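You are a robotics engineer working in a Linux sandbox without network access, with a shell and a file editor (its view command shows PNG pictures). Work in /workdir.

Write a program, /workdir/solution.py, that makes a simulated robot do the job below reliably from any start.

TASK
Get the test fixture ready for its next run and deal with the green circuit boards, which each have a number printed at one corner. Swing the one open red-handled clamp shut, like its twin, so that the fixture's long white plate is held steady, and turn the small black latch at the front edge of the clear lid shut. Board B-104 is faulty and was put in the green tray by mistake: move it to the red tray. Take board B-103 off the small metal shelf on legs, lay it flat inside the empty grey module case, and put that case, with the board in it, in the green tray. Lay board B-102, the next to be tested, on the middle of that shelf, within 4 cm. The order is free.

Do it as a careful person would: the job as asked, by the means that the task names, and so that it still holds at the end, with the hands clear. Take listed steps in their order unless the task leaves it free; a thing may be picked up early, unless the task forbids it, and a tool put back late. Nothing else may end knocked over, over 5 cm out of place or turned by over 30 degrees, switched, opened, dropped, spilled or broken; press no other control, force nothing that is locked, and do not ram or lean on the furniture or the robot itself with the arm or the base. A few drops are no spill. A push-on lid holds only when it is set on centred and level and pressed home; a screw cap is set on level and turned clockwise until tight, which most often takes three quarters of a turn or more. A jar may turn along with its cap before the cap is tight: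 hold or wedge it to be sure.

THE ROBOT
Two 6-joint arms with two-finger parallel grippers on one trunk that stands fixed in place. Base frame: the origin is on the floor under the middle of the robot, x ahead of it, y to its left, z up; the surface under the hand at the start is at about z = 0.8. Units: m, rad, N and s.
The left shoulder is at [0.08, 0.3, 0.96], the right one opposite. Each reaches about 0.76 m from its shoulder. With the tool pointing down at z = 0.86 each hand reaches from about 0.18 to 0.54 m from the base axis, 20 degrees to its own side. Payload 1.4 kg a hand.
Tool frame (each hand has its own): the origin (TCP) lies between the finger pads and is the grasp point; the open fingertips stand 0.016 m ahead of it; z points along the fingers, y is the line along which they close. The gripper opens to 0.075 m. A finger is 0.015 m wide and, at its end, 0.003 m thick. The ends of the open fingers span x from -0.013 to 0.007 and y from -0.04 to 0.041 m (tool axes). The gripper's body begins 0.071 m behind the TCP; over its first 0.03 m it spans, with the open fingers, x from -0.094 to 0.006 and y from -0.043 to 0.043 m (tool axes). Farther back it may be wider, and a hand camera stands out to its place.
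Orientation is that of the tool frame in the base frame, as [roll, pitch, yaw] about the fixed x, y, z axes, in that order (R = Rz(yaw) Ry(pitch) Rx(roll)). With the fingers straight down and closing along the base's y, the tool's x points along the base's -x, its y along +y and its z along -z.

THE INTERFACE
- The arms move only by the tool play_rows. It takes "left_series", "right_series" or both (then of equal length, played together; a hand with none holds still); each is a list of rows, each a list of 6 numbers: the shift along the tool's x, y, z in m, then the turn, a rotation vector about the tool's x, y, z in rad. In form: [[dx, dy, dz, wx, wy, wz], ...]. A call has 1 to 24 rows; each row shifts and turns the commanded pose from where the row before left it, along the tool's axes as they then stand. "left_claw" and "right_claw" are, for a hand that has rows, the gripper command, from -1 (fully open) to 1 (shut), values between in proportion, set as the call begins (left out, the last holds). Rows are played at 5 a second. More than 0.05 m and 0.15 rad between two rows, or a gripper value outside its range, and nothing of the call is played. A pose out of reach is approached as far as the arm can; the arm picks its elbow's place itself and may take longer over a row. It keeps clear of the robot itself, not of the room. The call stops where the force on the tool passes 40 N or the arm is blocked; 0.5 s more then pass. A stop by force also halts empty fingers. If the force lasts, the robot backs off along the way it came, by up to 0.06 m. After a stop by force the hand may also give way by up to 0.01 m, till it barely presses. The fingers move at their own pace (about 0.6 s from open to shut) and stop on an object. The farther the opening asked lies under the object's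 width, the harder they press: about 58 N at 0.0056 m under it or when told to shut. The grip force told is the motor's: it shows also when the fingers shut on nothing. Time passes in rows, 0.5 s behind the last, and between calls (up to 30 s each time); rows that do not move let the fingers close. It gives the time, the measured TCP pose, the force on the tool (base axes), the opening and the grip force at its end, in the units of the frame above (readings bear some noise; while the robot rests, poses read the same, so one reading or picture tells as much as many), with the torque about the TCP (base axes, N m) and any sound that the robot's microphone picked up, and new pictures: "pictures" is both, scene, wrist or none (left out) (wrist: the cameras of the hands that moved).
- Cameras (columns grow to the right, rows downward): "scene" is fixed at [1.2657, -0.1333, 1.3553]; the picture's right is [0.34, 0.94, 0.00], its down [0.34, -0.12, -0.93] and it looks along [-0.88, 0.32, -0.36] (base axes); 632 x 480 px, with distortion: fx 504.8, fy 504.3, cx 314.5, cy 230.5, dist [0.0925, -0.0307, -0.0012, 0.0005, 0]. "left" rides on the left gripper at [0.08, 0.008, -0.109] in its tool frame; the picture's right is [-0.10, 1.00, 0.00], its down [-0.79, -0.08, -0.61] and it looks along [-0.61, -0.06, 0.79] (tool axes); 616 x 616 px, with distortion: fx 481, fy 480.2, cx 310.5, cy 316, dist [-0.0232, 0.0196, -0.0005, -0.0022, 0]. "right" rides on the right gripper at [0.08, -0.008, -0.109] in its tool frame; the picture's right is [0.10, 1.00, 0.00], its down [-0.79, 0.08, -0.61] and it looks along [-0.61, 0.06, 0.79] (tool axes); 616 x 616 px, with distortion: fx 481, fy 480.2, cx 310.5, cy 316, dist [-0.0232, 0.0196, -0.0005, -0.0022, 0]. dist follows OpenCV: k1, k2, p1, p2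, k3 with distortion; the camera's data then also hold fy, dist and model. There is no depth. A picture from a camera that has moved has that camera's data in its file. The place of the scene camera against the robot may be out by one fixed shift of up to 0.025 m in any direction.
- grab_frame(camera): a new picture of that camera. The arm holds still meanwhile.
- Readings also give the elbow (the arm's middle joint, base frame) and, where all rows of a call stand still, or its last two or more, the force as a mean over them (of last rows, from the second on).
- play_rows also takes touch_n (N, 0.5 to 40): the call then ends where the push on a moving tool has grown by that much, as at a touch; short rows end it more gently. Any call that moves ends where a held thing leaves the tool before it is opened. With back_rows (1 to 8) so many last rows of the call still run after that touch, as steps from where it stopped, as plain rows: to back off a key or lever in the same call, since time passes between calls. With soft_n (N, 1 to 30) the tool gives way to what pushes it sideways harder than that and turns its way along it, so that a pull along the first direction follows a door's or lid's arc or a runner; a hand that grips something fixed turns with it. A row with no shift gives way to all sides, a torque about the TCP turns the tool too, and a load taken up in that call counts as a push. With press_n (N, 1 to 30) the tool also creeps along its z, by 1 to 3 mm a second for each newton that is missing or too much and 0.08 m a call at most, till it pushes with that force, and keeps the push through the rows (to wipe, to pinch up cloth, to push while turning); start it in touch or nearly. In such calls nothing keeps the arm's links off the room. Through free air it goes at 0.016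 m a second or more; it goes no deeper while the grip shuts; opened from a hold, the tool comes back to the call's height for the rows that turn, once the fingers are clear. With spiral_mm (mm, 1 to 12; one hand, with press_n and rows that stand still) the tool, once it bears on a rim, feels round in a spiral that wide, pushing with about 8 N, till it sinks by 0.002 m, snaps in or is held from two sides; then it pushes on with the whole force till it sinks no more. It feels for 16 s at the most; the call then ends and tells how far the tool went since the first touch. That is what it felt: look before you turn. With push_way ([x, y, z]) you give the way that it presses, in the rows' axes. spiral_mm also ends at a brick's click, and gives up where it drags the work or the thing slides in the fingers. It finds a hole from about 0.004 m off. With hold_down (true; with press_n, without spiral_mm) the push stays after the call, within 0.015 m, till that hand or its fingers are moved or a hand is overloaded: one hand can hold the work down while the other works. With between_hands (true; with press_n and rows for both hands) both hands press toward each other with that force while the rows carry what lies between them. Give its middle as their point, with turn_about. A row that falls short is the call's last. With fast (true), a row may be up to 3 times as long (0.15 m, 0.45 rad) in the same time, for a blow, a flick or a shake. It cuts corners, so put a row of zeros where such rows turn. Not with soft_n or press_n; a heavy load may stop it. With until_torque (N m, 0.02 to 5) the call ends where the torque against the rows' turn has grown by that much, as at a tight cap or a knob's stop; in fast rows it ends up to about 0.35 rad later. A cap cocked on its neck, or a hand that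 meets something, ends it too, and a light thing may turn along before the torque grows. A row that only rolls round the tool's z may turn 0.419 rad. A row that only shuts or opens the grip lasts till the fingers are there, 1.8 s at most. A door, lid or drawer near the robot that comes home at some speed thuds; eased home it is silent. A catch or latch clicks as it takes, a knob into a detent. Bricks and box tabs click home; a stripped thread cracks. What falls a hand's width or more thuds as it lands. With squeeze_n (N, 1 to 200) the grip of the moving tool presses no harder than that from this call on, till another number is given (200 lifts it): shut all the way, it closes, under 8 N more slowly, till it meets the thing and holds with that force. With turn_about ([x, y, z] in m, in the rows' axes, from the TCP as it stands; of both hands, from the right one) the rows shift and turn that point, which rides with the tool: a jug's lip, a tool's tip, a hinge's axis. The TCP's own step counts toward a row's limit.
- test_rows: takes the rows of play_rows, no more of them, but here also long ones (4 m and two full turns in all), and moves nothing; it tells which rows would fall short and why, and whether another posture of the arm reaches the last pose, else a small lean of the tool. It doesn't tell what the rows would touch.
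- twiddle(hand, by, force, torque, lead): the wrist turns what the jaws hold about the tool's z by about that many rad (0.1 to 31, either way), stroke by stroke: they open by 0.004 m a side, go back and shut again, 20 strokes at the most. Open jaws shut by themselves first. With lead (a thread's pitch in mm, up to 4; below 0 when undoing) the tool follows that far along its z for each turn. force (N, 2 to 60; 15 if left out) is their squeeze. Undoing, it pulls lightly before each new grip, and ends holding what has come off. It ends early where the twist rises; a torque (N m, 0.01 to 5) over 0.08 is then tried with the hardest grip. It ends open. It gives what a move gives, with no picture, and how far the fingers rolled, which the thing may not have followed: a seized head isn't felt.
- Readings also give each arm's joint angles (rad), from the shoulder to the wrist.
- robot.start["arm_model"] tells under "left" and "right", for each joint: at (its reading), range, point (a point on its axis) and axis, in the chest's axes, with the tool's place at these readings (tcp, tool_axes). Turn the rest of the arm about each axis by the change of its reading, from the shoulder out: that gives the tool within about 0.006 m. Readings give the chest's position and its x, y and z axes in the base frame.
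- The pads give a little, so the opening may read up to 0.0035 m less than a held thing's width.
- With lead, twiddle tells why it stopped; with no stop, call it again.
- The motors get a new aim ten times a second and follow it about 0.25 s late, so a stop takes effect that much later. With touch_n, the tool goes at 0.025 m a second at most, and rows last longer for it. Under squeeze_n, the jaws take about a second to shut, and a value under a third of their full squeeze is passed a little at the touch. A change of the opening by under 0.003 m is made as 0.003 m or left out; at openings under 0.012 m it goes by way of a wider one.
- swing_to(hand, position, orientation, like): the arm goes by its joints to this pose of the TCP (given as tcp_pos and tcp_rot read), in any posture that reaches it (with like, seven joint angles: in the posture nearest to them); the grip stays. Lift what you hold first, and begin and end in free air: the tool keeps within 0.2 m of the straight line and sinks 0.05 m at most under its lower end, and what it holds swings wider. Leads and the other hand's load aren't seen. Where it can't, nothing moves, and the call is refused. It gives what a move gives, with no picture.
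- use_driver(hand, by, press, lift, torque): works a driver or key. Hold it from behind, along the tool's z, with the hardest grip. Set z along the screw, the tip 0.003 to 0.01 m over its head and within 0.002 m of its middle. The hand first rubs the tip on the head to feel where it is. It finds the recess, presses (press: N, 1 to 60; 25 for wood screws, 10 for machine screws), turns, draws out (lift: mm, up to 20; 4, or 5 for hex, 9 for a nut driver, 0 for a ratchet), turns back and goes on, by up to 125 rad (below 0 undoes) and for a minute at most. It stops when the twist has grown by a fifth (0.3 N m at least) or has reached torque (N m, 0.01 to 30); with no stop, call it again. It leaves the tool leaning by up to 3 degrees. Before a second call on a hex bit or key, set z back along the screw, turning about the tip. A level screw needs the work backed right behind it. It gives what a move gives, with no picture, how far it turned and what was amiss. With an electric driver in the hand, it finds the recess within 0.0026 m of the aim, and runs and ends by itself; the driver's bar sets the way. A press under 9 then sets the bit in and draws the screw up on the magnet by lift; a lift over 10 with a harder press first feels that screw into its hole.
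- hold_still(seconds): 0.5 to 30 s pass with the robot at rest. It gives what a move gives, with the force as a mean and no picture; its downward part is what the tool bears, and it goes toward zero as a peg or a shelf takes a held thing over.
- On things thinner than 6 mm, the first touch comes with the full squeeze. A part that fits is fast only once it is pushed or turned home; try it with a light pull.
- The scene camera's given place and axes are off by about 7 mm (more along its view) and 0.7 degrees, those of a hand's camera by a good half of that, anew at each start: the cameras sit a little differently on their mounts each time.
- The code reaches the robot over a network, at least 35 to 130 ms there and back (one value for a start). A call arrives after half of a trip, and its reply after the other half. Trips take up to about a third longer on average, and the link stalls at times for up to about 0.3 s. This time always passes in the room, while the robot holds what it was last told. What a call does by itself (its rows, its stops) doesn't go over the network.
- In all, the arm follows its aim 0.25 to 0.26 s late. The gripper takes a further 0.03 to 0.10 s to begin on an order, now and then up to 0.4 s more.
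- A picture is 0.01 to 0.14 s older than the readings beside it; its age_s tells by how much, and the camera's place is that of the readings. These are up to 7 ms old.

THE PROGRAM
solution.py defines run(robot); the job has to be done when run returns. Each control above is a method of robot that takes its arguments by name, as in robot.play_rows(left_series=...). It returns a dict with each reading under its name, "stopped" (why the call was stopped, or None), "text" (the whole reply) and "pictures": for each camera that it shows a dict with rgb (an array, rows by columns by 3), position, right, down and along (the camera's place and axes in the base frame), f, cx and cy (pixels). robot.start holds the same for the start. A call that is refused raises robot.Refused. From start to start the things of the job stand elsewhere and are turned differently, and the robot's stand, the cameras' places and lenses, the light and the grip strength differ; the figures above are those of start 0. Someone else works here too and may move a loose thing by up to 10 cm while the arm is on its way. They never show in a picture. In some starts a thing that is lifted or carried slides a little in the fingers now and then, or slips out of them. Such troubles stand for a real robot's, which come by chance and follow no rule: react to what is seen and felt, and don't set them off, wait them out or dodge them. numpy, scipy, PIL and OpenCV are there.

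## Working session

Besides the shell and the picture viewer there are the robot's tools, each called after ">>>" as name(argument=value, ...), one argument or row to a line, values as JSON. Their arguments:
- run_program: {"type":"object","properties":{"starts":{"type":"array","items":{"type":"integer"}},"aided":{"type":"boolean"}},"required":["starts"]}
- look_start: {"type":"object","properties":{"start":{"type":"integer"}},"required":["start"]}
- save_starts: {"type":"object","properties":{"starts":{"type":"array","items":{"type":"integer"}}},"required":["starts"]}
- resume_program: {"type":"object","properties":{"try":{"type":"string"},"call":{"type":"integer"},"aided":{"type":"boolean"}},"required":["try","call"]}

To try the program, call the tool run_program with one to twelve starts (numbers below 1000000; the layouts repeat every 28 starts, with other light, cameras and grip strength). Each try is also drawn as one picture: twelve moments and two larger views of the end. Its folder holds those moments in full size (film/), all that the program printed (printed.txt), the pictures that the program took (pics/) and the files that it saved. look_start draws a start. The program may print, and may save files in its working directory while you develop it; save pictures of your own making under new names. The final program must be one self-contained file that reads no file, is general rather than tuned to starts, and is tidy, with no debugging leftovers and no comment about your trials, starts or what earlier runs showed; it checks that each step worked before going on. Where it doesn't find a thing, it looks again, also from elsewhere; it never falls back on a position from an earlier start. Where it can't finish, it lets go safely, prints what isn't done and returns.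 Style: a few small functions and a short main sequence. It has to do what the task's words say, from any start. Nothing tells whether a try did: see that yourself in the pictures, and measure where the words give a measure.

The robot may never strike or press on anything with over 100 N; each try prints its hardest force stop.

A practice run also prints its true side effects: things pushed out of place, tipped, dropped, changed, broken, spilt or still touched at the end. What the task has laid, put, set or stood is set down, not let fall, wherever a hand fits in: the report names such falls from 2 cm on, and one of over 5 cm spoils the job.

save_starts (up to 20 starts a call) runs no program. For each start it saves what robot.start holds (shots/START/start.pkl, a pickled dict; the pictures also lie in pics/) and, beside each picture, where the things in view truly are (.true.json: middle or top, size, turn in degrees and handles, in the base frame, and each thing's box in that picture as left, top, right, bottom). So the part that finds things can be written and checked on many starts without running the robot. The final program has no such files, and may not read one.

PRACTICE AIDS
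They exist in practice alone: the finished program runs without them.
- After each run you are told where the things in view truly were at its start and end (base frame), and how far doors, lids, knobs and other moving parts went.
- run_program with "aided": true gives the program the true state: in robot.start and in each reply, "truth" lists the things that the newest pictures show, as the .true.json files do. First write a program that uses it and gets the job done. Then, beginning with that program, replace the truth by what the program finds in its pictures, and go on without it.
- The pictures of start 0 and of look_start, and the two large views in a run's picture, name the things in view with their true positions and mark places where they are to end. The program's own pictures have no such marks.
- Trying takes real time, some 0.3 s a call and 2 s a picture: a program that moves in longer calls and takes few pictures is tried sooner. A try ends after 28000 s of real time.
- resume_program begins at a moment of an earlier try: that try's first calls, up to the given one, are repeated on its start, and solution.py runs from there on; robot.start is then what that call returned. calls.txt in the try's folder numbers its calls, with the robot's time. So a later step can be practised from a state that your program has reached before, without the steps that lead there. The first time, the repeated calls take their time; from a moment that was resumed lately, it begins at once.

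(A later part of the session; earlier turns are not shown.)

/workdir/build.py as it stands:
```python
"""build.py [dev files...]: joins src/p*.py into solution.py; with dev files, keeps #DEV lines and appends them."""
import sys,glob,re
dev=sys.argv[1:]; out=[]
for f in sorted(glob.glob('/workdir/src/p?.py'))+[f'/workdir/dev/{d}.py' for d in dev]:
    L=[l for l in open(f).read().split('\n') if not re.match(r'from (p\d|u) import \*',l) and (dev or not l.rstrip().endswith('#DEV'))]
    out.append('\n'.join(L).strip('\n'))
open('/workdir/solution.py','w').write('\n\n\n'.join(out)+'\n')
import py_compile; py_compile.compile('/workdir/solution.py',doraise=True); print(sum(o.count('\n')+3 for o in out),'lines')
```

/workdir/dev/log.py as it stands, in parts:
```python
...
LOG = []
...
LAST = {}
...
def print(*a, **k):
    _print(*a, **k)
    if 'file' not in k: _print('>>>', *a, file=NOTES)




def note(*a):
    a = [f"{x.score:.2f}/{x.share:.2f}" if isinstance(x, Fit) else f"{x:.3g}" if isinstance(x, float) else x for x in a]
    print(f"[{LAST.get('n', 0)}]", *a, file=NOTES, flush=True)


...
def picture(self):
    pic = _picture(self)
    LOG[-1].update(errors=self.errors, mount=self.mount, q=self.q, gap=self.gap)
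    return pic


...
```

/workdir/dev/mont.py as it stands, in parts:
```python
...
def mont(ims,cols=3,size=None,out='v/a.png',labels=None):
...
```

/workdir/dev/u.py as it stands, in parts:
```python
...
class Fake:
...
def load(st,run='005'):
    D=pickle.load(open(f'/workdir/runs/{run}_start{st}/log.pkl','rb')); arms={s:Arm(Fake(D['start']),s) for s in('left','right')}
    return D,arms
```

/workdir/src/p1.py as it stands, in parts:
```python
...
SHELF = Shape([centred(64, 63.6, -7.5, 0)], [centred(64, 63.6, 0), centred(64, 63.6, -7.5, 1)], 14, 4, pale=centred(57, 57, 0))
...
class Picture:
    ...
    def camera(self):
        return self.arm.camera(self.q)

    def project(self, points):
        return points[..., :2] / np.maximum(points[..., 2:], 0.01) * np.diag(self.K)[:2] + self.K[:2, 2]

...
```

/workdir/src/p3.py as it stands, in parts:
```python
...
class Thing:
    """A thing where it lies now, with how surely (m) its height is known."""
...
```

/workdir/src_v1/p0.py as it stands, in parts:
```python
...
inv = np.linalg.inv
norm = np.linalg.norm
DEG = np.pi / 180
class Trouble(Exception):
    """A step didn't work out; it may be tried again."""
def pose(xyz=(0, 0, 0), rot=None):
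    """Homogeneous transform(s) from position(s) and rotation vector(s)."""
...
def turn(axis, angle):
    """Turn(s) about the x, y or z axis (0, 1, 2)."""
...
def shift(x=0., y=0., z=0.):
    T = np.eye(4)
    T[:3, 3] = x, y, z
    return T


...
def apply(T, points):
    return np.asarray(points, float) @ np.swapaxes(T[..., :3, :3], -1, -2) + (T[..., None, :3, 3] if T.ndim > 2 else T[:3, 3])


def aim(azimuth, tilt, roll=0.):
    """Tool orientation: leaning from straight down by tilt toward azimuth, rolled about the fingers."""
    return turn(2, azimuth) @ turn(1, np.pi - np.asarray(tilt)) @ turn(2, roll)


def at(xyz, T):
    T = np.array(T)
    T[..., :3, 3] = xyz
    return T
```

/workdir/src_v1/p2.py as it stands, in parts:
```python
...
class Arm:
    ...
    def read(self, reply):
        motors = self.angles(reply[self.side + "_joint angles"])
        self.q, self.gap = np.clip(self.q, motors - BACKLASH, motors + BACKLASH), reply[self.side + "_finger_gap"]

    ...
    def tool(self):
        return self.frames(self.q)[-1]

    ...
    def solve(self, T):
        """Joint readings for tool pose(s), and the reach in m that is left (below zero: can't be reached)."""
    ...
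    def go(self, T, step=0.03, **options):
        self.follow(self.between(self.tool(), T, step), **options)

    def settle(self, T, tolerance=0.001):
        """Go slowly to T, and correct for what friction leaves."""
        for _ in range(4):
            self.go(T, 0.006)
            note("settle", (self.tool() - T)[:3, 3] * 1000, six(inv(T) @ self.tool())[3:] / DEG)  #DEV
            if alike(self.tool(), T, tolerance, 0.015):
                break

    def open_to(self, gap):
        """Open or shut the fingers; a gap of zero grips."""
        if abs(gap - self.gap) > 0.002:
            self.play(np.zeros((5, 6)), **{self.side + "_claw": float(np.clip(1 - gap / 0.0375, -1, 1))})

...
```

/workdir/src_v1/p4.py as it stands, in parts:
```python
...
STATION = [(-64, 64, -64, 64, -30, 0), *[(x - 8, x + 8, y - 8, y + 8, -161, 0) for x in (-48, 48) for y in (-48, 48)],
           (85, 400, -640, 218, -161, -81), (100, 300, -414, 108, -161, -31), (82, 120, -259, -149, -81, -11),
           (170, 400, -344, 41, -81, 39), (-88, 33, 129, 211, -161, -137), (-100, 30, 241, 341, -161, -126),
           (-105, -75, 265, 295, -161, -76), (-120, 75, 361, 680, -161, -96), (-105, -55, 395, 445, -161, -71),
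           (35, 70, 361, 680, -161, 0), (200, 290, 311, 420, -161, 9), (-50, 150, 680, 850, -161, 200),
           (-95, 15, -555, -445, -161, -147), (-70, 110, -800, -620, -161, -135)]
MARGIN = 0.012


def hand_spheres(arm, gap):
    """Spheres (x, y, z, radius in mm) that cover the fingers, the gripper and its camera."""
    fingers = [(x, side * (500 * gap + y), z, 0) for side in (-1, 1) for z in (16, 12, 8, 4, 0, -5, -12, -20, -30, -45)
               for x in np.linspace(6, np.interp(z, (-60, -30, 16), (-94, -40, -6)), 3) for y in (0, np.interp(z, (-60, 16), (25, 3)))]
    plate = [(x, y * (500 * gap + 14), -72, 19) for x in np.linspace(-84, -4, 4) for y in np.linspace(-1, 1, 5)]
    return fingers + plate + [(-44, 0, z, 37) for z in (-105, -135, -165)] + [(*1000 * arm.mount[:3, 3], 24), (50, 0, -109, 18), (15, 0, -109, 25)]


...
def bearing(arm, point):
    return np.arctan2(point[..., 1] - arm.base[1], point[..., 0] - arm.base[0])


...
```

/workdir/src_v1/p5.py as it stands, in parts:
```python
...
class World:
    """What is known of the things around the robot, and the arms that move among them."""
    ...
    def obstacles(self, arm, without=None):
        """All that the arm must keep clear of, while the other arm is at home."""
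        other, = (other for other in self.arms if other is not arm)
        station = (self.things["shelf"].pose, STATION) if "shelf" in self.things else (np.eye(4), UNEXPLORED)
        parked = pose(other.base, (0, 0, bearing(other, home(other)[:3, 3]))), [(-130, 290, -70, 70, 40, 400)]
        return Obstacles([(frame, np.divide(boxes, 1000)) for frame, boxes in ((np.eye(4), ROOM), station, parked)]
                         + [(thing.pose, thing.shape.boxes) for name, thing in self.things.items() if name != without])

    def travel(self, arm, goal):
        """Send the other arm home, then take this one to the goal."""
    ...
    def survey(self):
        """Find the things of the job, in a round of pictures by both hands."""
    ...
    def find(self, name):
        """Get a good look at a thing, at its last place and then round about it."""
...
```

View /workdir/v/a.png

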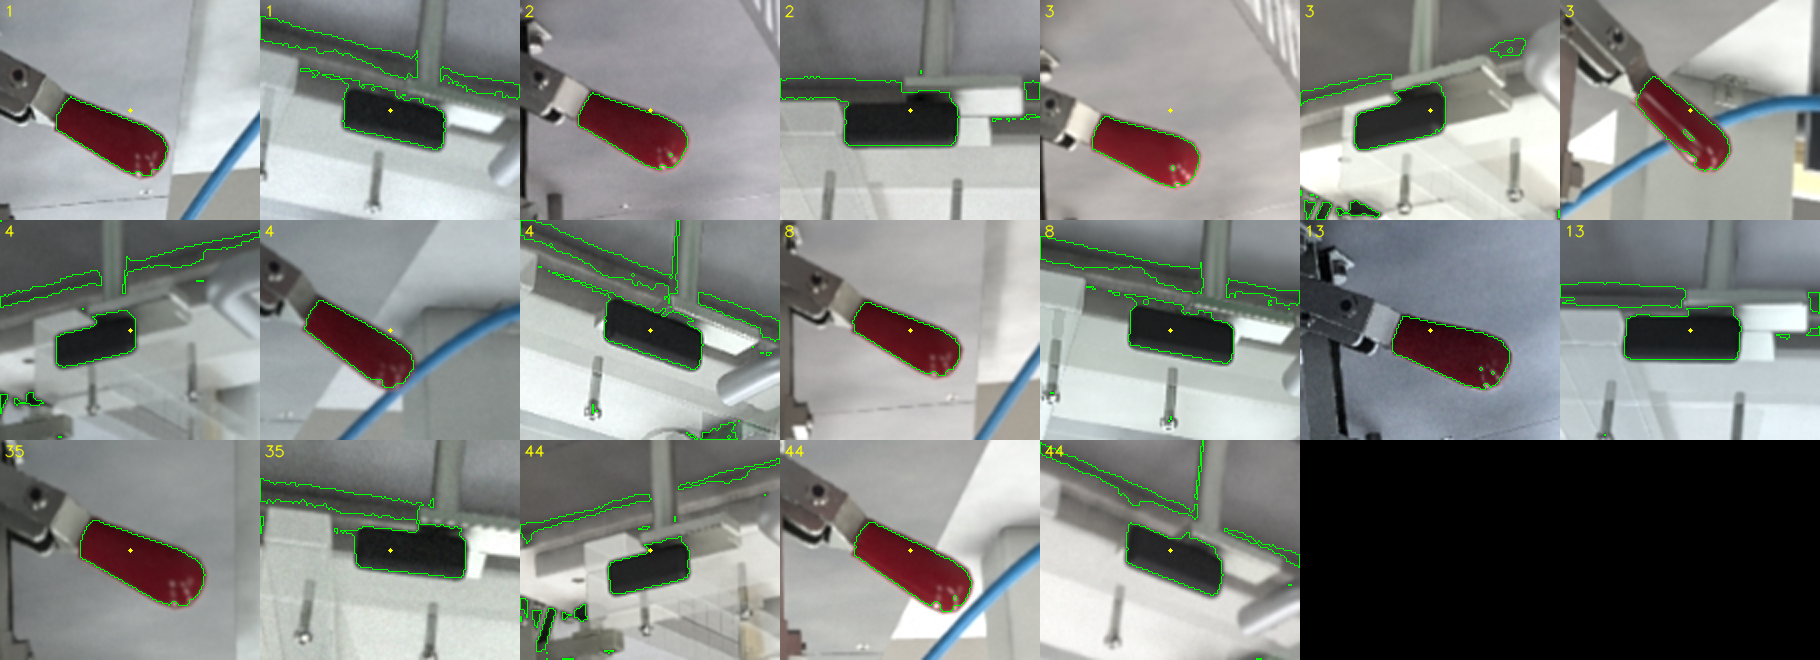

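```bash
cd /workdir && cat > dev/t32.py <<'E'
from u import *
from p3 import *
R=pickle.load(open('dev/levers.pkl','rb'))
def key(p,black):
    r,g,b=np.moveaxis(p.rgb/p.white+.02,-1,0)
    return np.clip((0.95-(r+g+b))/.45,0,1) if black else np.clip((r/g-1.2)/.8,0,1)
D=np.c_[np.cos(np.arange(36)*10*DEG),np.sin(np.arange(36)*10*DEG)]
def spheres(black,s):
    if black:
        x0,x1,h,z0,z1,r=s; return np.array([(x,y,z,r) for x in(x0,x1) for y in(-h,h) for z in(z0,z1)])
    x0,r0,x1,r1,y,w=s
    return np.array([(x0,y+r0*np.cos(a),w*r0*np.sin(a),0) for a in np.arange(12)*30*DEG]+[(x1,y,0,r1)])
for black,s0 in((1,[-6,22,3,45,53,2]),(0,[52,7,82,10,-3,1])):
    V=[];ims=[]
    for st,tag,p,piv in R:
        if ('latch' in tag)!=black: continue
        F=shift(*piv)@(turn(2,np.pi+np.pi/2) if black else turn(1,-np.pi/2)@turn(2,58*DEG)); T=inv(p.camera())@F
        k=key(p,black); m=cv2.morphologyEx((k>.5).astype(np.uint8),cv2.MORPH_OPEN,np.ones((5,5))) if black else (k>.5).astype(np.uint8)
        n,lab,stats,cen=cv2.connectedComponentsWithStats(m); uv=p.project(apply(T,spheres(black,s0)[:,:3].mean(0)/1000))
        i=np.argmin(norm(cen-uv,axis=1)+1000*(stats[:,4]<400)+1000*(np.arange(n)==0)); pts=np.argwhere(lab==i)[:,::-1]
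        V.append((p,T,(pts@D.T).max(0)+.4,k,cen[i]))
    def sup(p,T,s,t):
        S=spheres(black,s)/1000; c=apply(T,S[:,:3])+t/1000; return (p.project(c)@D.T+(S[:,3]/c[:,2]*p.K[0,0])[:,None]).max(0)
    def res(x):
        s=x[:6]; t=x[6:].reshape(-1,3)
        return np.concatenate([sup(p,T,s,ti)-h for (p,T,h,k,c),ti in zip(V,t)]+[t.ravel()/2,(s-s0)/5])
    x=least_squares(res,np.r_[s0,np.zeros(3*len(V))]); x=least_squares(res,x.x,loss='soft_l1'); print(x.x[:6],x.x[6:].reshape(-1,3).mean(0),np.std(x.fun[:36*len(V)])); print(x.x[6:].reshape(-1,3).T)
    for (p,T,h,k,c),ti in zip(V,x.x[6:].reshape(-1,3)):
        S=spheres(black,x.x[:6])/1000; cc=apply(T,S[:,:3])+ti/1000; P=(p.project(cc)[:,None]+D*(S[:,3]/cc[:,2]*p.K[0,0])[:,None,None]).reshape(-1,2)
        u,v=c.astype(int); im=cv2.resize(cv2.cvtColor((k*255).astype(np.uint8),8)[v-45:v+45,u-50:u+50],None,fx=2,fy=2)
        cv2.polylines(im,[cv2.convexHull(((P-(u-50,v-45))*2+.5).astype(np.int32))],True,(0,0,255)); ims.append(im)
    globals().setdefault('A',[]).extend(ims)
mont(A,10)
E
./py dev/t32.py
```

```text
[-3.23 20.84  0.   47.72 53.22  2.07] [-0.87  0.2  -0.3 ] 0.8047867449339597
[[  1.71  -1.4   -8.4  -11.06   1.68   3.62  -1.35   5.69  -0.87   1.66]
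 [ -0.98   2.58   0.36   0.03  -0.58   0.19  -0.13  -2.21   3.13  -0.44]
 [  3.89  -5.46  -2.18   4.02  -3.    -4.52  -0.29   1.03   0.85   2.68]]
[54.74  5.85 84.72  8.27 -8.69  0.74] [-0.93  0.63 -0.21] 0.5110396711102596
[[-4.7  -4.33 -6.52  0.21 -7.9   0.41  7.28  4.8   2.41]
 [ 2.89  2.32  6.43 -1.38 -1.59 -2.8   2.05 -1.65 -0.61]
 [ 0.22 -6.58  2.39  5.62  5.32 -1.24 -6.72 -1.94  1.07]]
```

View /workdir/v/a.png

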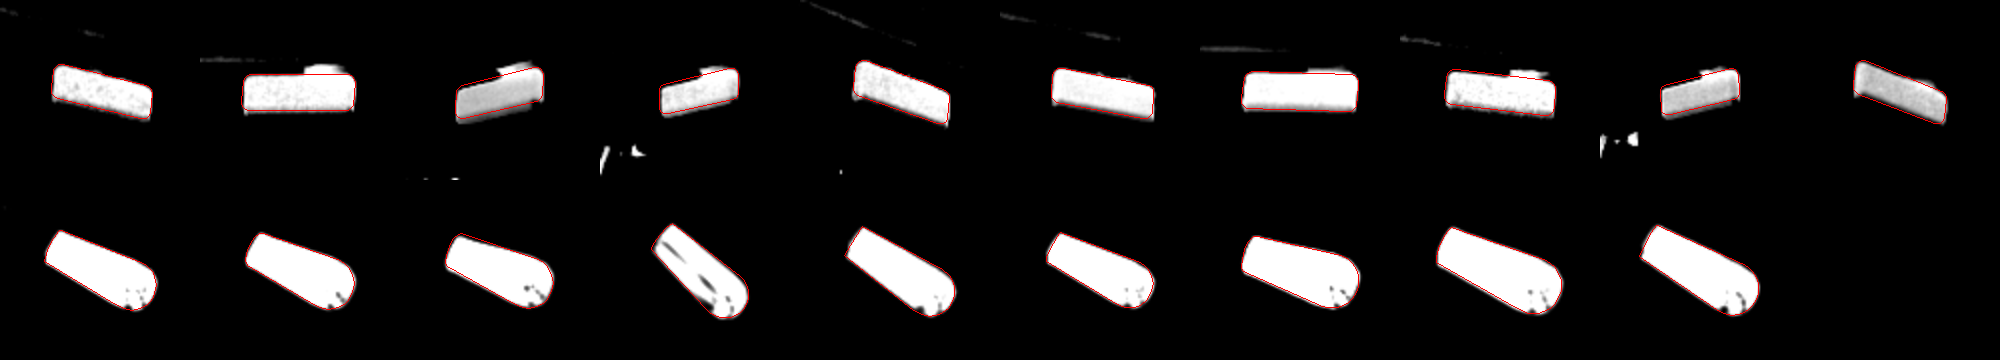

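```bash
cd /workdir && python3 - <<'E'
s=open('src/p4.py').read()
s=s.replace("MARGIN = 0.012\n",'LEVER_BOXES = {"clamp": (178, 202, 105, 215, -81, 35), "latch": (62, 94, -304, -256, -81, -15)}\nMARGIN = 0.012\n')
s=s.replace('''def hand_spheres(arm, gap):
    """Spheres (x, y, z, radius in mm) that cover the fingers, the gripper and its camera."""
    fingers = [(x, side * (500 * gap + y), z, 0) for side in (-1, 1) for z in (16, 12, 8, 4, 0, -5, -12, -20, -30, -45)
               for x in np.linspace(6, np.interp(z, (-60, -30, 16), (-94, -40, -6)), 3) for y in (0, np.interp(z, (-60, 16), (25, 3)))]
    plate = [(x, y * (500 * gap + 14), -72, 19) for x in np.linspace(-84, -4, 4) for y in np.linspace(-1, 1, 5)]
    return fingers + plate''','''def finger_points(gap):
    """Points (x, y, z in mm, and a radius of zero) on the fingers."""
    return [(x, side * (500 * gap + y), z, 0) for side in (-1, 1) for z in (16, 12, 8, 4, 0, -5, -12, -20, -30, -45)
            for x in np.linspace(6, np.interp(z, (-60, -30, 16), (-94, -40, -6)), 3) for y in (0, np.interp(z, (-60, 16), (25, 3)))]


def hand_spheres(arm, gap):
    """Spheres (x, y, z, radius in mm) that cover the fingers, the gripper and its camera."""
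    plate = [(x, y * (500 * gap + 14), -72, 19) for x in np.linspace(-84, -4, 4) for y in np.linspace(-1, 1, 5)]
    return finger_points(gap) + plate''')
open('src/p4.py','w').write(s)
s=open('src/p5.py').read()
s=s.replace('''        station = (self.things["shelf"].pose, STATION) if''','''        fixed = STATION + [box for name, box in LEVER_BOXES.items() if name != without]
        station = (self.things["shelf"].pose, fixed) if''')
open('src/p5.py','w').write(s)
E
cat > src/p7.py <<'E'
from p6 import *

Design = namedtuple("Design", "frame angle colour spheres contact top")
LEVERS = {"clamp": Design(shift(.19, .131, -.061) @ turn(1, -90 * DEG), 58 * DEG, "red",
                          [(55, -5, 0, 6), (85, -5, 0, 8.3)], (78, 3, -5), 4),
          "latch": Design(shift(.0875, -.28, -.021) @ turn(2, np.pi), 90 * DEG, "black",
                          [(x, 0, z, 2.2) for x in (-3.5, 20.5) for z in (-2.7, 2.7)], (16, 2.5, -4), 4.5)}
CIRCLE = turn(2, np.arange(0, 360, 15) * DEG)[:, :3, 0]


class Lever:
    """A handle that turns about its frame's z axis and is shut at the angle zero."""

    def __init__(self, name, shelf):
        self.name, self.design = name, LEVERS[name]
        self.frame, self.angle, self.slack = shelf @ self.design.frame, self.design.angle, (0.012, 0.03)

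    def measure(self, pic):
        """Correct the lever's place and angle by the outline of its grip in the picture."""
        r, g, b = np.moveaxis(pic.rgb / pic.white + 0.02, -1, 0)
        key = np.clip(r / g - 1.2 if self.design.colour == "red" else 2.1 - 2.2 * (r + g + b), 0, 1) * pic.free
        spheres, found = np.divide(self.design.spheres, 1000), []
        for angle in np.arange(-6 * DEG, self.design.angle + 0.1, 2 * DEG):
            centres = apply(inv(pic.camera()) @ self.frame @ turn(2, angle), spheres[:, :3])
            middle = centres.mean(0)
            window = cv2.getRectSubPix(key.astype(np.float32), (261, 261), tuple(pic.project(middle)))
            aside = np.moveaxis(np.mgrid[-60:61, -60:61][::-1], 0, -1) / np.diag(pic.K)[:2] * middle[2]
            for depth in np.linspace(-1, 1, 9) * self.slack[0]:
                nearer = middle / norm(middle) * depth
                rim = pic.project(centres + nearer + CIRCLE[:, None] * spheres[:, 3:]) - pic.project(middle) + 70
                mask = cv2.fillConvexPoly(np.zeros((141, 141), np.float32), cv2.convexHull(np.int32(16 * rim.reshape(-1, 2))), 1, shift=4)
                score = cv2.matchTemplate(window, (2 * mask - cv2.dilate(mask, np.ones((15, 15)))) / mask.sum(), cv2.TM_CCORR)
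                score -= 0.03 * (((aside ** 2).sum(2) + depth ** 2) / self.slack[0] ** 2 + ((angle - self.angle) / self.slack[1]) ** 2)
                found.append((score.max(), angle, nearer + (*aside.reshape(-1, 2)[score.argmax()], 0)))
        score, angle, offset = max(found, key=lambda f: f[0])
        note("lever", self.name, score, angle / DEG, pic.camera()[:3, :3] @ offset * 1000, lever_truth(self, pic, angle, offset))  #DEV
        if score < 0.35:
            raise Trouble(f"the {self.name} is not to be seen")
        self.frame, self.angle = pose(pic.camera()[:3, :3] @ offset) @ self.frame, angle

    def pushing(self, turns, angles, gap=0.):
        """For each orientation and angle, the tool pose whose shut fingers are that gap behind the grip."""
        frames = self.frame @ turn(2, angles)
        local = at((0, 0, 0), inv(frames) @ turns[:, None])
        points = apply(local, np.array(finger_points(0))[:, :3] / 1000 - (0, 0, 0.016))
        x, y, z = np.divide(self.design.contact, 1000)
        z = z - points[..., 2].min(-1)
        y = y + gap - np.where(points[..., 2] + z[..., None] < self.design.top / 1000, points[..., 1], 1).min(-1)
        return frames @ at(np.stack([x + 0 * y, y, z], -1), local) @ shift(z=-0.016)


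def drawn_back(T):
    return T @ shift(z=-0.07)


def plan_push(world, lever, arms):
    """The arm and orientation that push the lever best, and the angle as far as which they reach."""
    swing, tilt, roll = (grid.ravel() * DEG for grid in np.meshgrid(np.arange(-42, 43, 7), np.arange(30, 91, 6), np.arange(-105, 106, 15)))
    angles, options = np.linspace(lever.angle, -0.05, 6), []
    for arm in arms:
        turns, obstacles = aim(bearing(arm, lever.frame[:3, 3]) + swing, tilt, roll), world.obstacles(arm, lever.name)
        poses = np.concatenate([lever.pushing(turns, angles[:1], 0.008), lever.pushing(turns, angles)], 1)
        reach, room = arm.solve(poses)[1], obstacles.room(arm, poses, 0)
        back = world.obstacles(arm).room(arm, drawn_back(poses[:, :1]), 0)
        fine = np.logical_and.accumulate((reach > 0.002) & (room > 0.002) & (back > MARGIN), 1)
        pulling = (np.clip((lever.frame @ turn(2, angles))[:, :3, 1] @ turns[:, :3, 2].T, 0, 1) ** 2).max(0)
        cost = np.where(fine, 0.01 / reach + 0.01 / np.minimum(room, 0.025), 0).max(1) + 10 * (~fine).sum(1) + 3 * pulling
        best = cost.argmin()
        note("push option", arm.side, cost[best], np.array([swing, tilt, roll])[:, best] / DEG, reach[best] * 1000, room[best] * 1000, pulling[best])  #DEV
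        options.append((cost[best], arm, turns[best], angles[fine[best, 1:]]))
    _, arm, turned, reached = min(options, key=lambda option: option[0])
    if len(reached) < 2:
        raise Trouble(f"the {lever.name} is out of reach")
    return arm, turned[None], reached[-1]
E
cat > dev/t33.py <<'E'
from u import *
import p7
from p7 import *
p7.note=lambda *a: print('  ',*[f'{x:.2f}' if isinstance(x,float) else x for x in a])
np.set_printoptions(precision=0)
D,_=load(4)
for dx,dy in((0,0),(0,-.05),(0,-.1),(.05,-.15),(0,-.2),(0,-.3),(0,-.4)):
    w=World(Fake(D['start'])); w.things['shelf']=Thing(SHELF,shift(.59+dx,.215+dy,.961))
    for n in LEVERS:
        t=time.time(); print(dx,dy,n)
        try: plan_push(w,Lever(n,w.things['shelf'].pose),w.arms)
        except Trouble as e: print(e)
    print(time.time()-t)
E
./py dev/t33.py
```

```text
0 0 clamp
   push option left 0.60 [-14.  84.  60.] [56. 57. 57. 58. 59. 60. 62.] [24. 31. 41. 46. 49. 45. 37.] 0.00
   push option right 70.00 [ -42.   90. -105.] [-329. -325. -318. -308. -296. -284. -272.] [-1000. -1000. -1000. -1000. -1000. -1000. -1000.] 0.00
0 0 latch
   push option left 9.04 [  7.  72. -15.] [ 2.  9.  6.  7. 16. 28. 42.] [ 5.  6.  6.  6. 11. 22. 31.] 0.90
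   push option right 2.52 [ 42.  72. -75.] [34. 35. 34. 35. 36. 37. 38.] [ 6.  6.  6.  6. 16. 21. 19.] 0.19
0.588425874710083
0 -0.05 clamp
   push option left 0.58 [-14.  84.  60.] [63. 63. 64. 64. 64. 64. 64.] [24. 31. 41. 50. 51. 49. 45.] 0.00
   push option right 70.00 [ -42.   90. -105.] [-295. -292. -284. -275. -263. -251. -239.] [-1000. -1000. -1000. -1000. -1000. -1000. -1000.] 0.00
0 -0.05 latch
   push option left 70.73 [   7.   30. -105.] [-122. -116. -115. -115. -111. -103.  -94.] [-1000. -1000. -1000. -1000. -1000. -1000. -1000.] 0.24
   push option right 2.55 [ 42.  84. -75.] [59. 59. 59. 61. 62. 62. 62.] [ 6.  8. 16. 16. 15. 12.  8.] 0.27
0.5172333717346191
0 -0.1 clamp
   push option left 0.57 [-7. 84. 60.] [68. 68. 68. 67. 65. 64. 62.] [24. 31. 41. 47. 49. 47. 42.] 0.00
   push option right 70.00 [ -42.   90. -105.] [-263. -259. -252. -243. -232. -220. -208.] [-1000. -1000. -1000. -1000. -1000. -1000. -1000.] 0.00
0 -0.1 latch
   push option left 70.73 [ -28.   30. -105.] [-194. -187. -185. -179. -176. -172. -166.] [-1000. -1000. -1000. -1000. -1000. -1000. -1000.] 0.24
   push option right 2.69 [ 42.  60. -60.] [39. 44. 44. 44. 44. 45. 47.] [ 6.  6.  7. 12. 18. 23. 25.] 0.25
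0.5815680027008057
0.05 -0.15 clamp
   push option left 1.17 [-7. 90. 45.] [21. 21. 20. 19. 17. 15. 13.] [18. 25. 35. 36. 34. 28. 25.] 0.00
   push option right 70.00 [ -42.   90. -105.] [-271. -267. -261. -252. -242. -231. -220.] [-1000. -1000. -1000. -1000. -1000. -1000. -1000.] 0.00
0.05 -0.15 latch
   push option left 70.73 [  28.   30. -105.] [-219. -213. -215. -214. -208. -200. -190.] [-1000. -1000. -1000. -1000. -1000. -1000. -1000.] 0.24
   push option right 3.23 [ 42.  84. -75.] [38. 46. 60. 61. 62. 62. 62.] [ 6.  9. 14. 22. 26. 20. 12.] 0.42
0.4616734981536865
0 -0.2 clamp
   push option left 0.62 [ 0. 84. 60.] [64. 63. 61. 57. 54. 49. 45.] [24. 31. 42. 47. 50. 47. 43.] 0.00
   push option right 70.00 [ -42.   84. -105.] [-203. -200. -194. -186. -176. -165. -154.] [-1000. -1000. -1000. -1000. -1000. -1000. -1000.] 0.00
0 -0.2 latch
   push option left 70.73 [  14.   30. -105.] [-209. -203. -203. -204. -201. -194. -185.] [-1000. -1000. -1000. -1000. -1000. -1000. -1000.] 0.24
   push option right 2.95 [ 42.  54. -60.] [33. 39. 38. 38. 38. 39. 40.] [ 6.  6.  8. 13. 18. 23. 25.] 0.32
0.5921728610992432
0 -0.3 clamp
   push option left 0.89 [   7.   78. -105.] [24. 23. 23. 23. 22. 22. 21.] [31. 36. 45. 53. 47. 41. 36.] 0.00
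   push option right 70.00 [ -42.   84. -105.] [-151. -148. -142. -135. -126. -116. -106.] [-1000. -1000. -1000. -1000. -1000. -1000. -1000.] 0.00
0 -0.3 latch
   push option left 70.73 [   0.   30. -105.] [-284. -279. -277. -275. -274. -270. -262.] [-1000. -1000. -1000. -1000. -1000. -1000. -1000.] 0.24
   push option right 3.29 [  7.  42. -90.] [35. 42. 41. 40. 40. 40. 42.] [ 6.  6.  6.  9. 15. 22. 26.] 0.45
0.5981051921844482
0 -0.4 clamp
   push option left 21.90 [  14.   84. -105.] [21. 20. 17. 12.  7.  0. -7.] [   11.    16.    29.    40.    39. -1000. -1000.] 0.00
   push option right 70.00 [ -42.   78. -105.] [-113. -111. -106. -100.  -93.  -84.  -76.] [-1000. -1000. -1000. -1000. -1000. -1000. -1000.] 0.00
0 -0.4 latch
   push option left 70.73 [ -14.   30. -105.] [-373. -368. -367. -363. -360. -358. -352.] [-1000. -1000. -1000. -1000. -1000. -1000. -1000.] 0.24
   push option right 3.55 [ 14.  42. -90.] [18. 26. 26. 29. 29. 29. 30.] [ 6.  6.  6.  9. 15. 22. 26.] 0.45
0.4473118782043457
```

```bash
cd /workdir && python3 - <<'E'
s=open('src/p7.py').read()
a=s.index("    def pushing(");b=s.index("def drawn_back")
s=s[:a]+'''    def pushing(self, turns, angles, gap=0.):
        """For each orientation and angle: the tool pose with the shut fingers a gap behind the grip, and how far they overhang it."""
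        frames, (x, y, z), (end, top) = self.frame @ turn(2, angles), self.design.contact, self.design.corner
        local, finger = at((0, 0, 0), inv(frames) @ turns[:, None]), np.array(finger_points(0))[:, :3] - (0, 0, 16)
        points, tip = apply(local, finger), finger[:, 2] == 0
        z = z - points[..., tip, 2].min(-1)
        lead = np.where((points[..., 0] < end - x) & (points[..., 2] < top - z[..., None]) | tip, points[..., 1], np.inf).min(-1)
        place = np.stack([np.full_like(z, x), y - lead + 1000 * gap, z], -1) / 1000
        return frames @ at(place, local) @ shift(z=-0.016), (points[..., tip, 1].min(-1) - lead) / 1000


'''+s[b:]
s=s.replace("contact top","contact corner").replace("(78, 3, -5), 4)","(78, 3, -5), (93, 4))").replace("(16, 2.5, -4), 4.5)","(17, 2.5, -4), (23, 4.5))")
s=s.replace('''        poses = np.concatenate([lever.pushing(turns, angles[:1], 0.008), lever.pushing(turns, angles)], 1)
''','''        poses, overhang = lever.pushing(turns, np.r_[angles[0], angles], np.r_[0.008, 0 * angles])
''')
s=s.replace('''        pulling = (np.clip((lever.frame @ turn(2, angles))[:, :3, 1] @ turns[:, :3, 2].T, 0, 1) ** 2).max(0)
''','''        slant = 1 + turns[:, :3, 2] @ lever.frame[:3, 2]
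''').replace("+ 3 * pulling","+ 100 * overhang.max(1) + 3 * slant").replace("pulling[best]","overhang[best] * 1000")
s=s.replace("room[best] * 1000,","np.maximum(room[best] * 1000, -99),")
open('src/p7.py','w').write(s)
E
./py dev/t33.py | grep -v " 7[0-9]\.[0-9]* \["
```

```text
0 0 clamp
   push option left 0.98 [-14.  84.  60.] [56. 57. 57. 58. 59. 60. 62.] [24. 31. 41. 46. 49. 45. 37.] [3. 3. 3. 3. 3. 2. 2.]
0 0 latch
   push option right 3.52 [ 21.  54. -45.] [28. 35. 41. 46. 51. 54. 55.] [ 6.  8. 12. 16. 20. 25. 26.] [3. 3. 1. 0. 0. 0. 0.]
0.6628658771514893
0 -0.05 clamp
   push option left 0.98 [-14.  84.  60.] [63. 63. 64. 64. 64. 64. 64.] [24. 31. 41. 50. 51. 49. 45.] [3. 3. 3. 2. 2. 2. 2.]
0 -0.05 latch
   push option right 3.43 [ 28.  54. -45.] [34. 42. 48. 53. 58. 62. 64.] [ 6.  8. 12. 16. 20. 25. 26.] [2. 2. 0. 0. 0. 0. 0.]
0.6029174327850342
0 -0.1 clamp
   push option left 0.95 [-7. 84. 60.] [68. 68. 68. 67. 65. 64. 62.] [24. 31. 41. 47. 49. 47. 42.] [3. 3. 3. 3. 2. 2. 2.]
0 -0.1 latch
   push option right 3.35 [ 21.  48. -45.] [28. 36. 41. 47. 52. 56. 58.] [ 6.  9. 12. 17. 21. 26. 26.] [3. 3. 2. 0. 0. 0. 0.]
0.6865143775939941
0.05 -0.15 clamp
   push option left 1.53 [-7. 90. 45.] [21. 21. 20. 19. 17. 15. 13.] [18. 25. 35. 36. 34. 28. 25.] [3. 3. 2. 2. 2. 2. 2.]
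0.05 -0.15 latch
   push option right 4.12 [ 14.  54. -60.] [21. 29. 34. 41. 47. 52. 56.] [ 6.  6. 10. 15. 20. 26. 26.] [7. 7. 6. 4. 4. 3. 0.]
0.43938565254211426
0 -0.2 clamp
   push option left 1.01 [ 0. 84. 60.] [64. 63. 61. 57. 54. 49. 45.] [24. 31. 42. 47. 50. 47. 43.] [3. 3. 3. 3. 2. 2. 2.]
0 -0.2 latch
   push option right 3.31 [ 28.  48. -45.] [32. 39. 45. 51. 56. 60. 64.] [ 6.  9. 12. 17. 22. 26. 26.] [3. 3. 2. 0. 0. 0. 0.]
0.6699280738830566
0 -0.3 clamp
   push option left 1.22 [   7.   78. -105.] [24. 23. 23. 23. 22. 22. 21.] [31. 36. 45. 53. 47. 41. 36.] [2. 2. 1. 0. 0. 0. 0.]
0 -0.3 latch
   push option right 3.59 [ 42.  54. -45.] [27. 34. 39. 44. 49. 55. 60.] [ 6.  8. 12. 16. 21. 26. 26.] [3. 3. 1. 0. 0. 0. 0.]
0.5631186962127686
0 -0.4 clamp
   push option left 22.06 [  14.   84. -105.] [21. 20. 17. 12.  7.  0. -7.] [ 11.  16.  29.  40.  39. -99. -99.] [1. 1. 0. 0. 0. 0. 0.]
0 -0.4 latch
   push option right 3.99 [  0.  42. 105.] [19. 26. 31. 32. 32. 32. 31.] [ 6.  6.  8. 14. 19. 24. 26.] [ 9.  9. 10.  7.  6.  4.  1.]
0.5134849548339844
```

```bash
cd /workdir && cat >> dev/log.py <<'E'


def lever_true(name):
    tr = LAST.get('truth') or []
    tr = tr['things'] if isinstance(tr, dict) else tr
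    return next((t for t in tr if t['name'] == ('lid latch' if name == 'latch' else 'console-side clamp lever')), None)


def lever_truth(lever, pic, angle, offset):
    t = lever_true(lever.name); F = pose(pic.camera()[:3, :3] @ offset) @ lever.frame
    LOG[-1].update(lever=(lever.name, F, angle, lever.frame))
    return f"#{len(LOG) - 1} " + ('' if t is None else f"TRUE {t['now']} err {(F[:3, 3] - t['pivot'] - (0, 0, .049 * (lever.name == 'latch'))) * 1000}")
E
cat > dev/e6.py <<'E'
def _run(robot):
    world = World(robot)
    world.survey()
    world.find("B-102"); world.find("case"); world.find("B-103")
    for name in LEVERS:
        lever = Lever(name, world.things["shelf"].pose)
        try:
            arm, R, end = plan_push(world, lever, world.arms)
            arm.open_to(0)
            world.travel(arm, drawn_back(lever.pushing(R, [lever.angle], 0.008)[0][0, 0]))
            lever.measure(arm.picture())
            arm, R, end = plan_push(world, lever, [arm])
            start = lever.pushing(R, [lever.angle], 0.008)[0][0, 0]
            arm.settle(drawn_back(start), 0.003)
            lever.slack = (0.006, 0.03)
            lever.measure(arm.picture())
            start = lever.pushing(R, [lever.angle], 0.008)[0][0, 0]
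            arm.settle(start, 0.002)
            angles = np.r_[np.linspace(lever.angle, end, 8), end - np.arange(1, 4) * (0.07 if name == "clamp" else 0.2) * (end < 0)]
            for a, T in zip(angles, lever.pushing(R, angles)[0][0]):
                if arm.solve(T)[1] < 0: break
                try: arm.go(T, 0.004)
                except Trouble as e: note("stop", e)
                r = LAST['reply']; F = lever.frame @ turn(2, a); arm.picture(); t = lever_true(name)
                note(name, f"cmd {a / DEG:.0f} true", t and t['now'], "off", (arm.tool() - T)[:3, 3] @ F[:3, :3] * 1000, "F", np.array(r[arm.side + '_wrist_force']) @ F[:3, :3], r['text'][r['text'].find('sound'):][:60] if 'sound' in r['text'] else '')
                if r['stopped']: break
            back = lever.pushing(R, [end], 0.008)[0][0, 0]
            arm.go(back, 0.006); arm.go(drawn_back(back), 0.015)
            lever.slack = (0.003, 9)
            lever.measure(arm.picture())
        except Trouble as e: note("trouble", e)
E
python3 build.py log e6
```

```text
1174 lines
```

>>> run_program(
  starts=[4,1],
  aided=true,
)

```text
start 4: the program ran to its end; ended at 181 s after 116 calls; force stops 0; side effects: none; picture: runs/010_start4/film.png
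truly, at the start (base frame, m): console-side clamp lever middle [0.78, 0.391, 0.932], turned to 58.0 degrees (shut 0.0, open 58.0); lid latch middle [0.677, -0.066, 0.936], turned to 90.0 degrees (shut 0.0, open 90.0); circuit board middle [0.4, -0.03, 0.813], turned 90.0 degrees; red tray top [0.339, 0.386, 0.803], turned -81.0 degrees; circuit board middle [0.619, 0.189, 0.97], turned -99.0 degrees; grey module case middle [0.404, 0.174, 0.807], turned -89.0 degrees; green tray top [0.4, -0.03, 0.803], turned 90.0 degrees; circuit board middle [0.242, 0.151, 0.809], turned 51.0 degrees; pick-off shelf top [0.59, 0.226, 0.961], turned 90.0 degrees; reject tray middle [0.339, 0.386, 0.811], turned -81.0 degrees; grey case cover middle [0.55, -0.285, 0.806], turned 94.0 degrees; electronics module middle [0.562, 0.385, 0.81], turned 93.0 degrees; module cover middle [0.57, 0.385, 0.818], turned 93.0 degrees; programming plug middle [0.5, 0.495, 0.847], turned 90.0 degrees; programming lead middle [0.622, 0.423, 0.813]; flash button middle [0.502, 0.548, 0.835], slid to -0.0 (shut 0.0, open 0.004)
truly, at the end (base frame, m): console-side clamp lever middle [0.78, 0.343, 0.955], turned to -0.0 degrees (shut 0.0, open 58.0); lid latch middle [0.677, -0.065, 0.936], turned to -0.0 degrees (shut 0.0, open 90.0); circuit board middle [0.4, -0.03, 0.813], turned 90.0 degrees; red tray top [0.339, 0.386, 0.803], turned -81.0 degrees; circuit board middle [0.619, 0.189, 0.97], turned -99.0 degrees; grey module case middle [0.404, 0.174, 0.807], turned -89.0 degrees; green tray top [0.4, -0.03, 0.803], turned 90.0 degrees; circuit board middle [0.242, 0.151, 0.809], turned 51.0 degrees; pick-off shelf top [0.59, 0.226, 0.961], turned 90.0 degrees; tray-side clamp lever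 middle [0.81, -0.215, 0.955], turned to -0.0 degrees (shut 0.0, open 58.0); white nest plate middle [0.792, 0.063, 0.9], turned 90.0 degrees; sprung pressure fingers middle [0.791, 0.067, 0.919], slid to 0.0014 (shut 0.0, open 0.003); reject tray middle [0.339, 0.386, 0.811], turned -81.0 degrees; acrylic fixture lid middle [0.801, 0.069, 0.931], turned to -0.0 degrees (shut 0.0, open 72.0); grey case cover middle [0.55, -0.285, 0.806], turned 94.0 degrees; circuit board middle [0.792, 0.077, 0.909], turned 90.0 degrees
truly, parts that move: console-side clamp lever turns from 0 (shut) to 58 (open) degrees: 58 at the start, -0 to 58 on the way, -0 at the end; lid latch turns from 0 (shut) to 90 (open) degrees: 90 at the start, -0 to 90 on the way, -0 at the end; flash button slides from 0 (shut) to 4 (open) mm: -0 at the start, -0 to -0 on the way, -0 at the end; emergency stop button slides from 0 (shut) to 8 (open) mm: 0 at the start, 0 to 0 on the way, 0 at the end; console-side clamp arm turns from 0 (shut) to 90 (open) degrees: 88 at the start, 0 to 88 on the way, 0 at the end; reset button slides from 0 (shut) to 4 (open) mm: -0 at the start, -0 to -0 on the way, -0 at the end; sprung pressure fingers slides from 0 (shut) to 3 (open) mm: 1.4 at the start, 1.4 to 1.4 on the way, 1.4 at the end; air regulator knob turns from 0 (shut) to 270 (open) degrees: 225 at the start, 225 to 225 on the way, 225 at the end

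start 1: the program ran to its end; ended at 191 s after 98 calls; force stops 1, the hardest at 46 N; side effects: none; picture: runs/010_start1/film.png
truly, at the start (base frame, m): console-side clamp lever middle [0.83, 0.241, 0.932], turned to 58.0 degrees (shut 0.0, open 58.0); lid latch middle [0.727, -0.216, 0.936], turned to 90.0 degrees (shut 0.0, open 90.0); circuit board middle [0.45, -0.18, 0.813], turned 90.0 degrees; red tray top [0.381, 0.285, 0.803], turned -116.0 degrees; circuit board middle [0.627, 0.056, 0.97], turned 5.0 degrees; grey module case middle [0.457, 0.021, 0.807], turned 99.0 degrees; green tray top [0.45, -0.18, 0.803], turned 90.0 degrees; circuit board middle [0.318, 0.0, 0.809], turned 12.0 degrees; pick-off shelf top [0.64, 0.076, 0.961], turned 90.0 degrees; reject tray middle [0.381, 0.285, 0.811], turned -116.0 degrees; pass tray middle [0.45, -0.18, 0.811], turned 90.0 degrees; programming plug middle [0.55, 0.345, 0.847], turned 90.0 degrees; flash button middle [0.552, 0.398, 0.835], slid to -0.0 (shut 0.0, open 0.004); electronics module middle [0.612, 0.235, 0.81], turned 93.0 degrees; module cover middle [0.62, 0.235, 0.818], turned 93.0 degrees; emergency stop button middle [0.56, 0.485, 0.886], slid to 0.0 (shut 0.0, open 0.008)
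truly, at the end (base frame, m): console-side clamp lever middle [0.83, 0.241, 0.932], turned to 58.0 degrees (shut 0.0, open 58.0); lid latch middle [0.727, -0.215, 0.936], turned to -0.0 degrees (shut 0.0, open 90.0); circuit board middle [0.45, -0.18, 0.813], turned 90.0 degrees; red tray top [0.381, 0.285, 0.803], turned -116.0 degrees; circuit board middle [0.627, 0.056, 0.97], turned 5.0 degrees; grey module case middle [0.457, 0.021, 0.807], turned 99.0 degrees; green tray top [0.45, -0.18, 0.803], turned 90.0 degrees; circuit board middle [0.318, 0.0, 0.809], turned 12.0 degrees; pick-off shelf top [0.64, 0.076, 0.961], turned 90.0 degrees; tray-side clamp lever middle [0.86, -0.365, 0.955], turned to -0.0 degrees (shut 0.0, open 58.0); tray-side clamp arm middle [0.86, -0.344, 0.915], turned to 0.0 degrees (shut 0.0, open 90.0); white nest plate middle [0.842, -0.088, 0.9], turned 90.0 degrees; sprung pressure fingers middle [0.841, -0.083, 0.919], slid to 0.0014 (shut 0.0, open 0.003); acrylic fixture lid middle [0.851, -0.081, 0.931], turned to -0.0 degrees (shut 0.0, open 72.0); grey case cover middle [0.6, -0.435, 0.806], turned 94.0 degrees; circuit board middle [0.842, -0.073, 0.909], turned 90.0 degrees
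truly, parts that move: console-side clamp lever turns from 0 (shut) to 58 (open) degrees: 58 at the start, 58 to 58 on the way, 58 at the end; lid latch turns from 0 (shut) to 90 (open) degrees: 90 at the start, -0 to 90 on the way, -0 at the end; flash button slides from 0 (shut) to 4 (open) mm: -0 at the start, -0 to -0 on the way, -0 at the end; emergency stop button slides from 0 (shut) to 8 (open) mm: 0 at the start, 0 to 0 on the way, 0 at the end; reset button slides from 0 (shut) to 4 (open) mm: -0 at the start, -0 to -0 on the way, -0 at the end; console-side clamp arm turns from 0 (shut) to 90 (open) degrees: 88 at the start, 88 to 88 on the way, 88 at the end; air regulator knob turns from 0 (shut) to 270 (open) degrees: 225 at the start, 225 to 225 on the way, 225 at the end; air valve lever turns from 0 (shut) to 90 (open) degrees: 0 at the start, 0 to 0 on the way, 0 at the end
```

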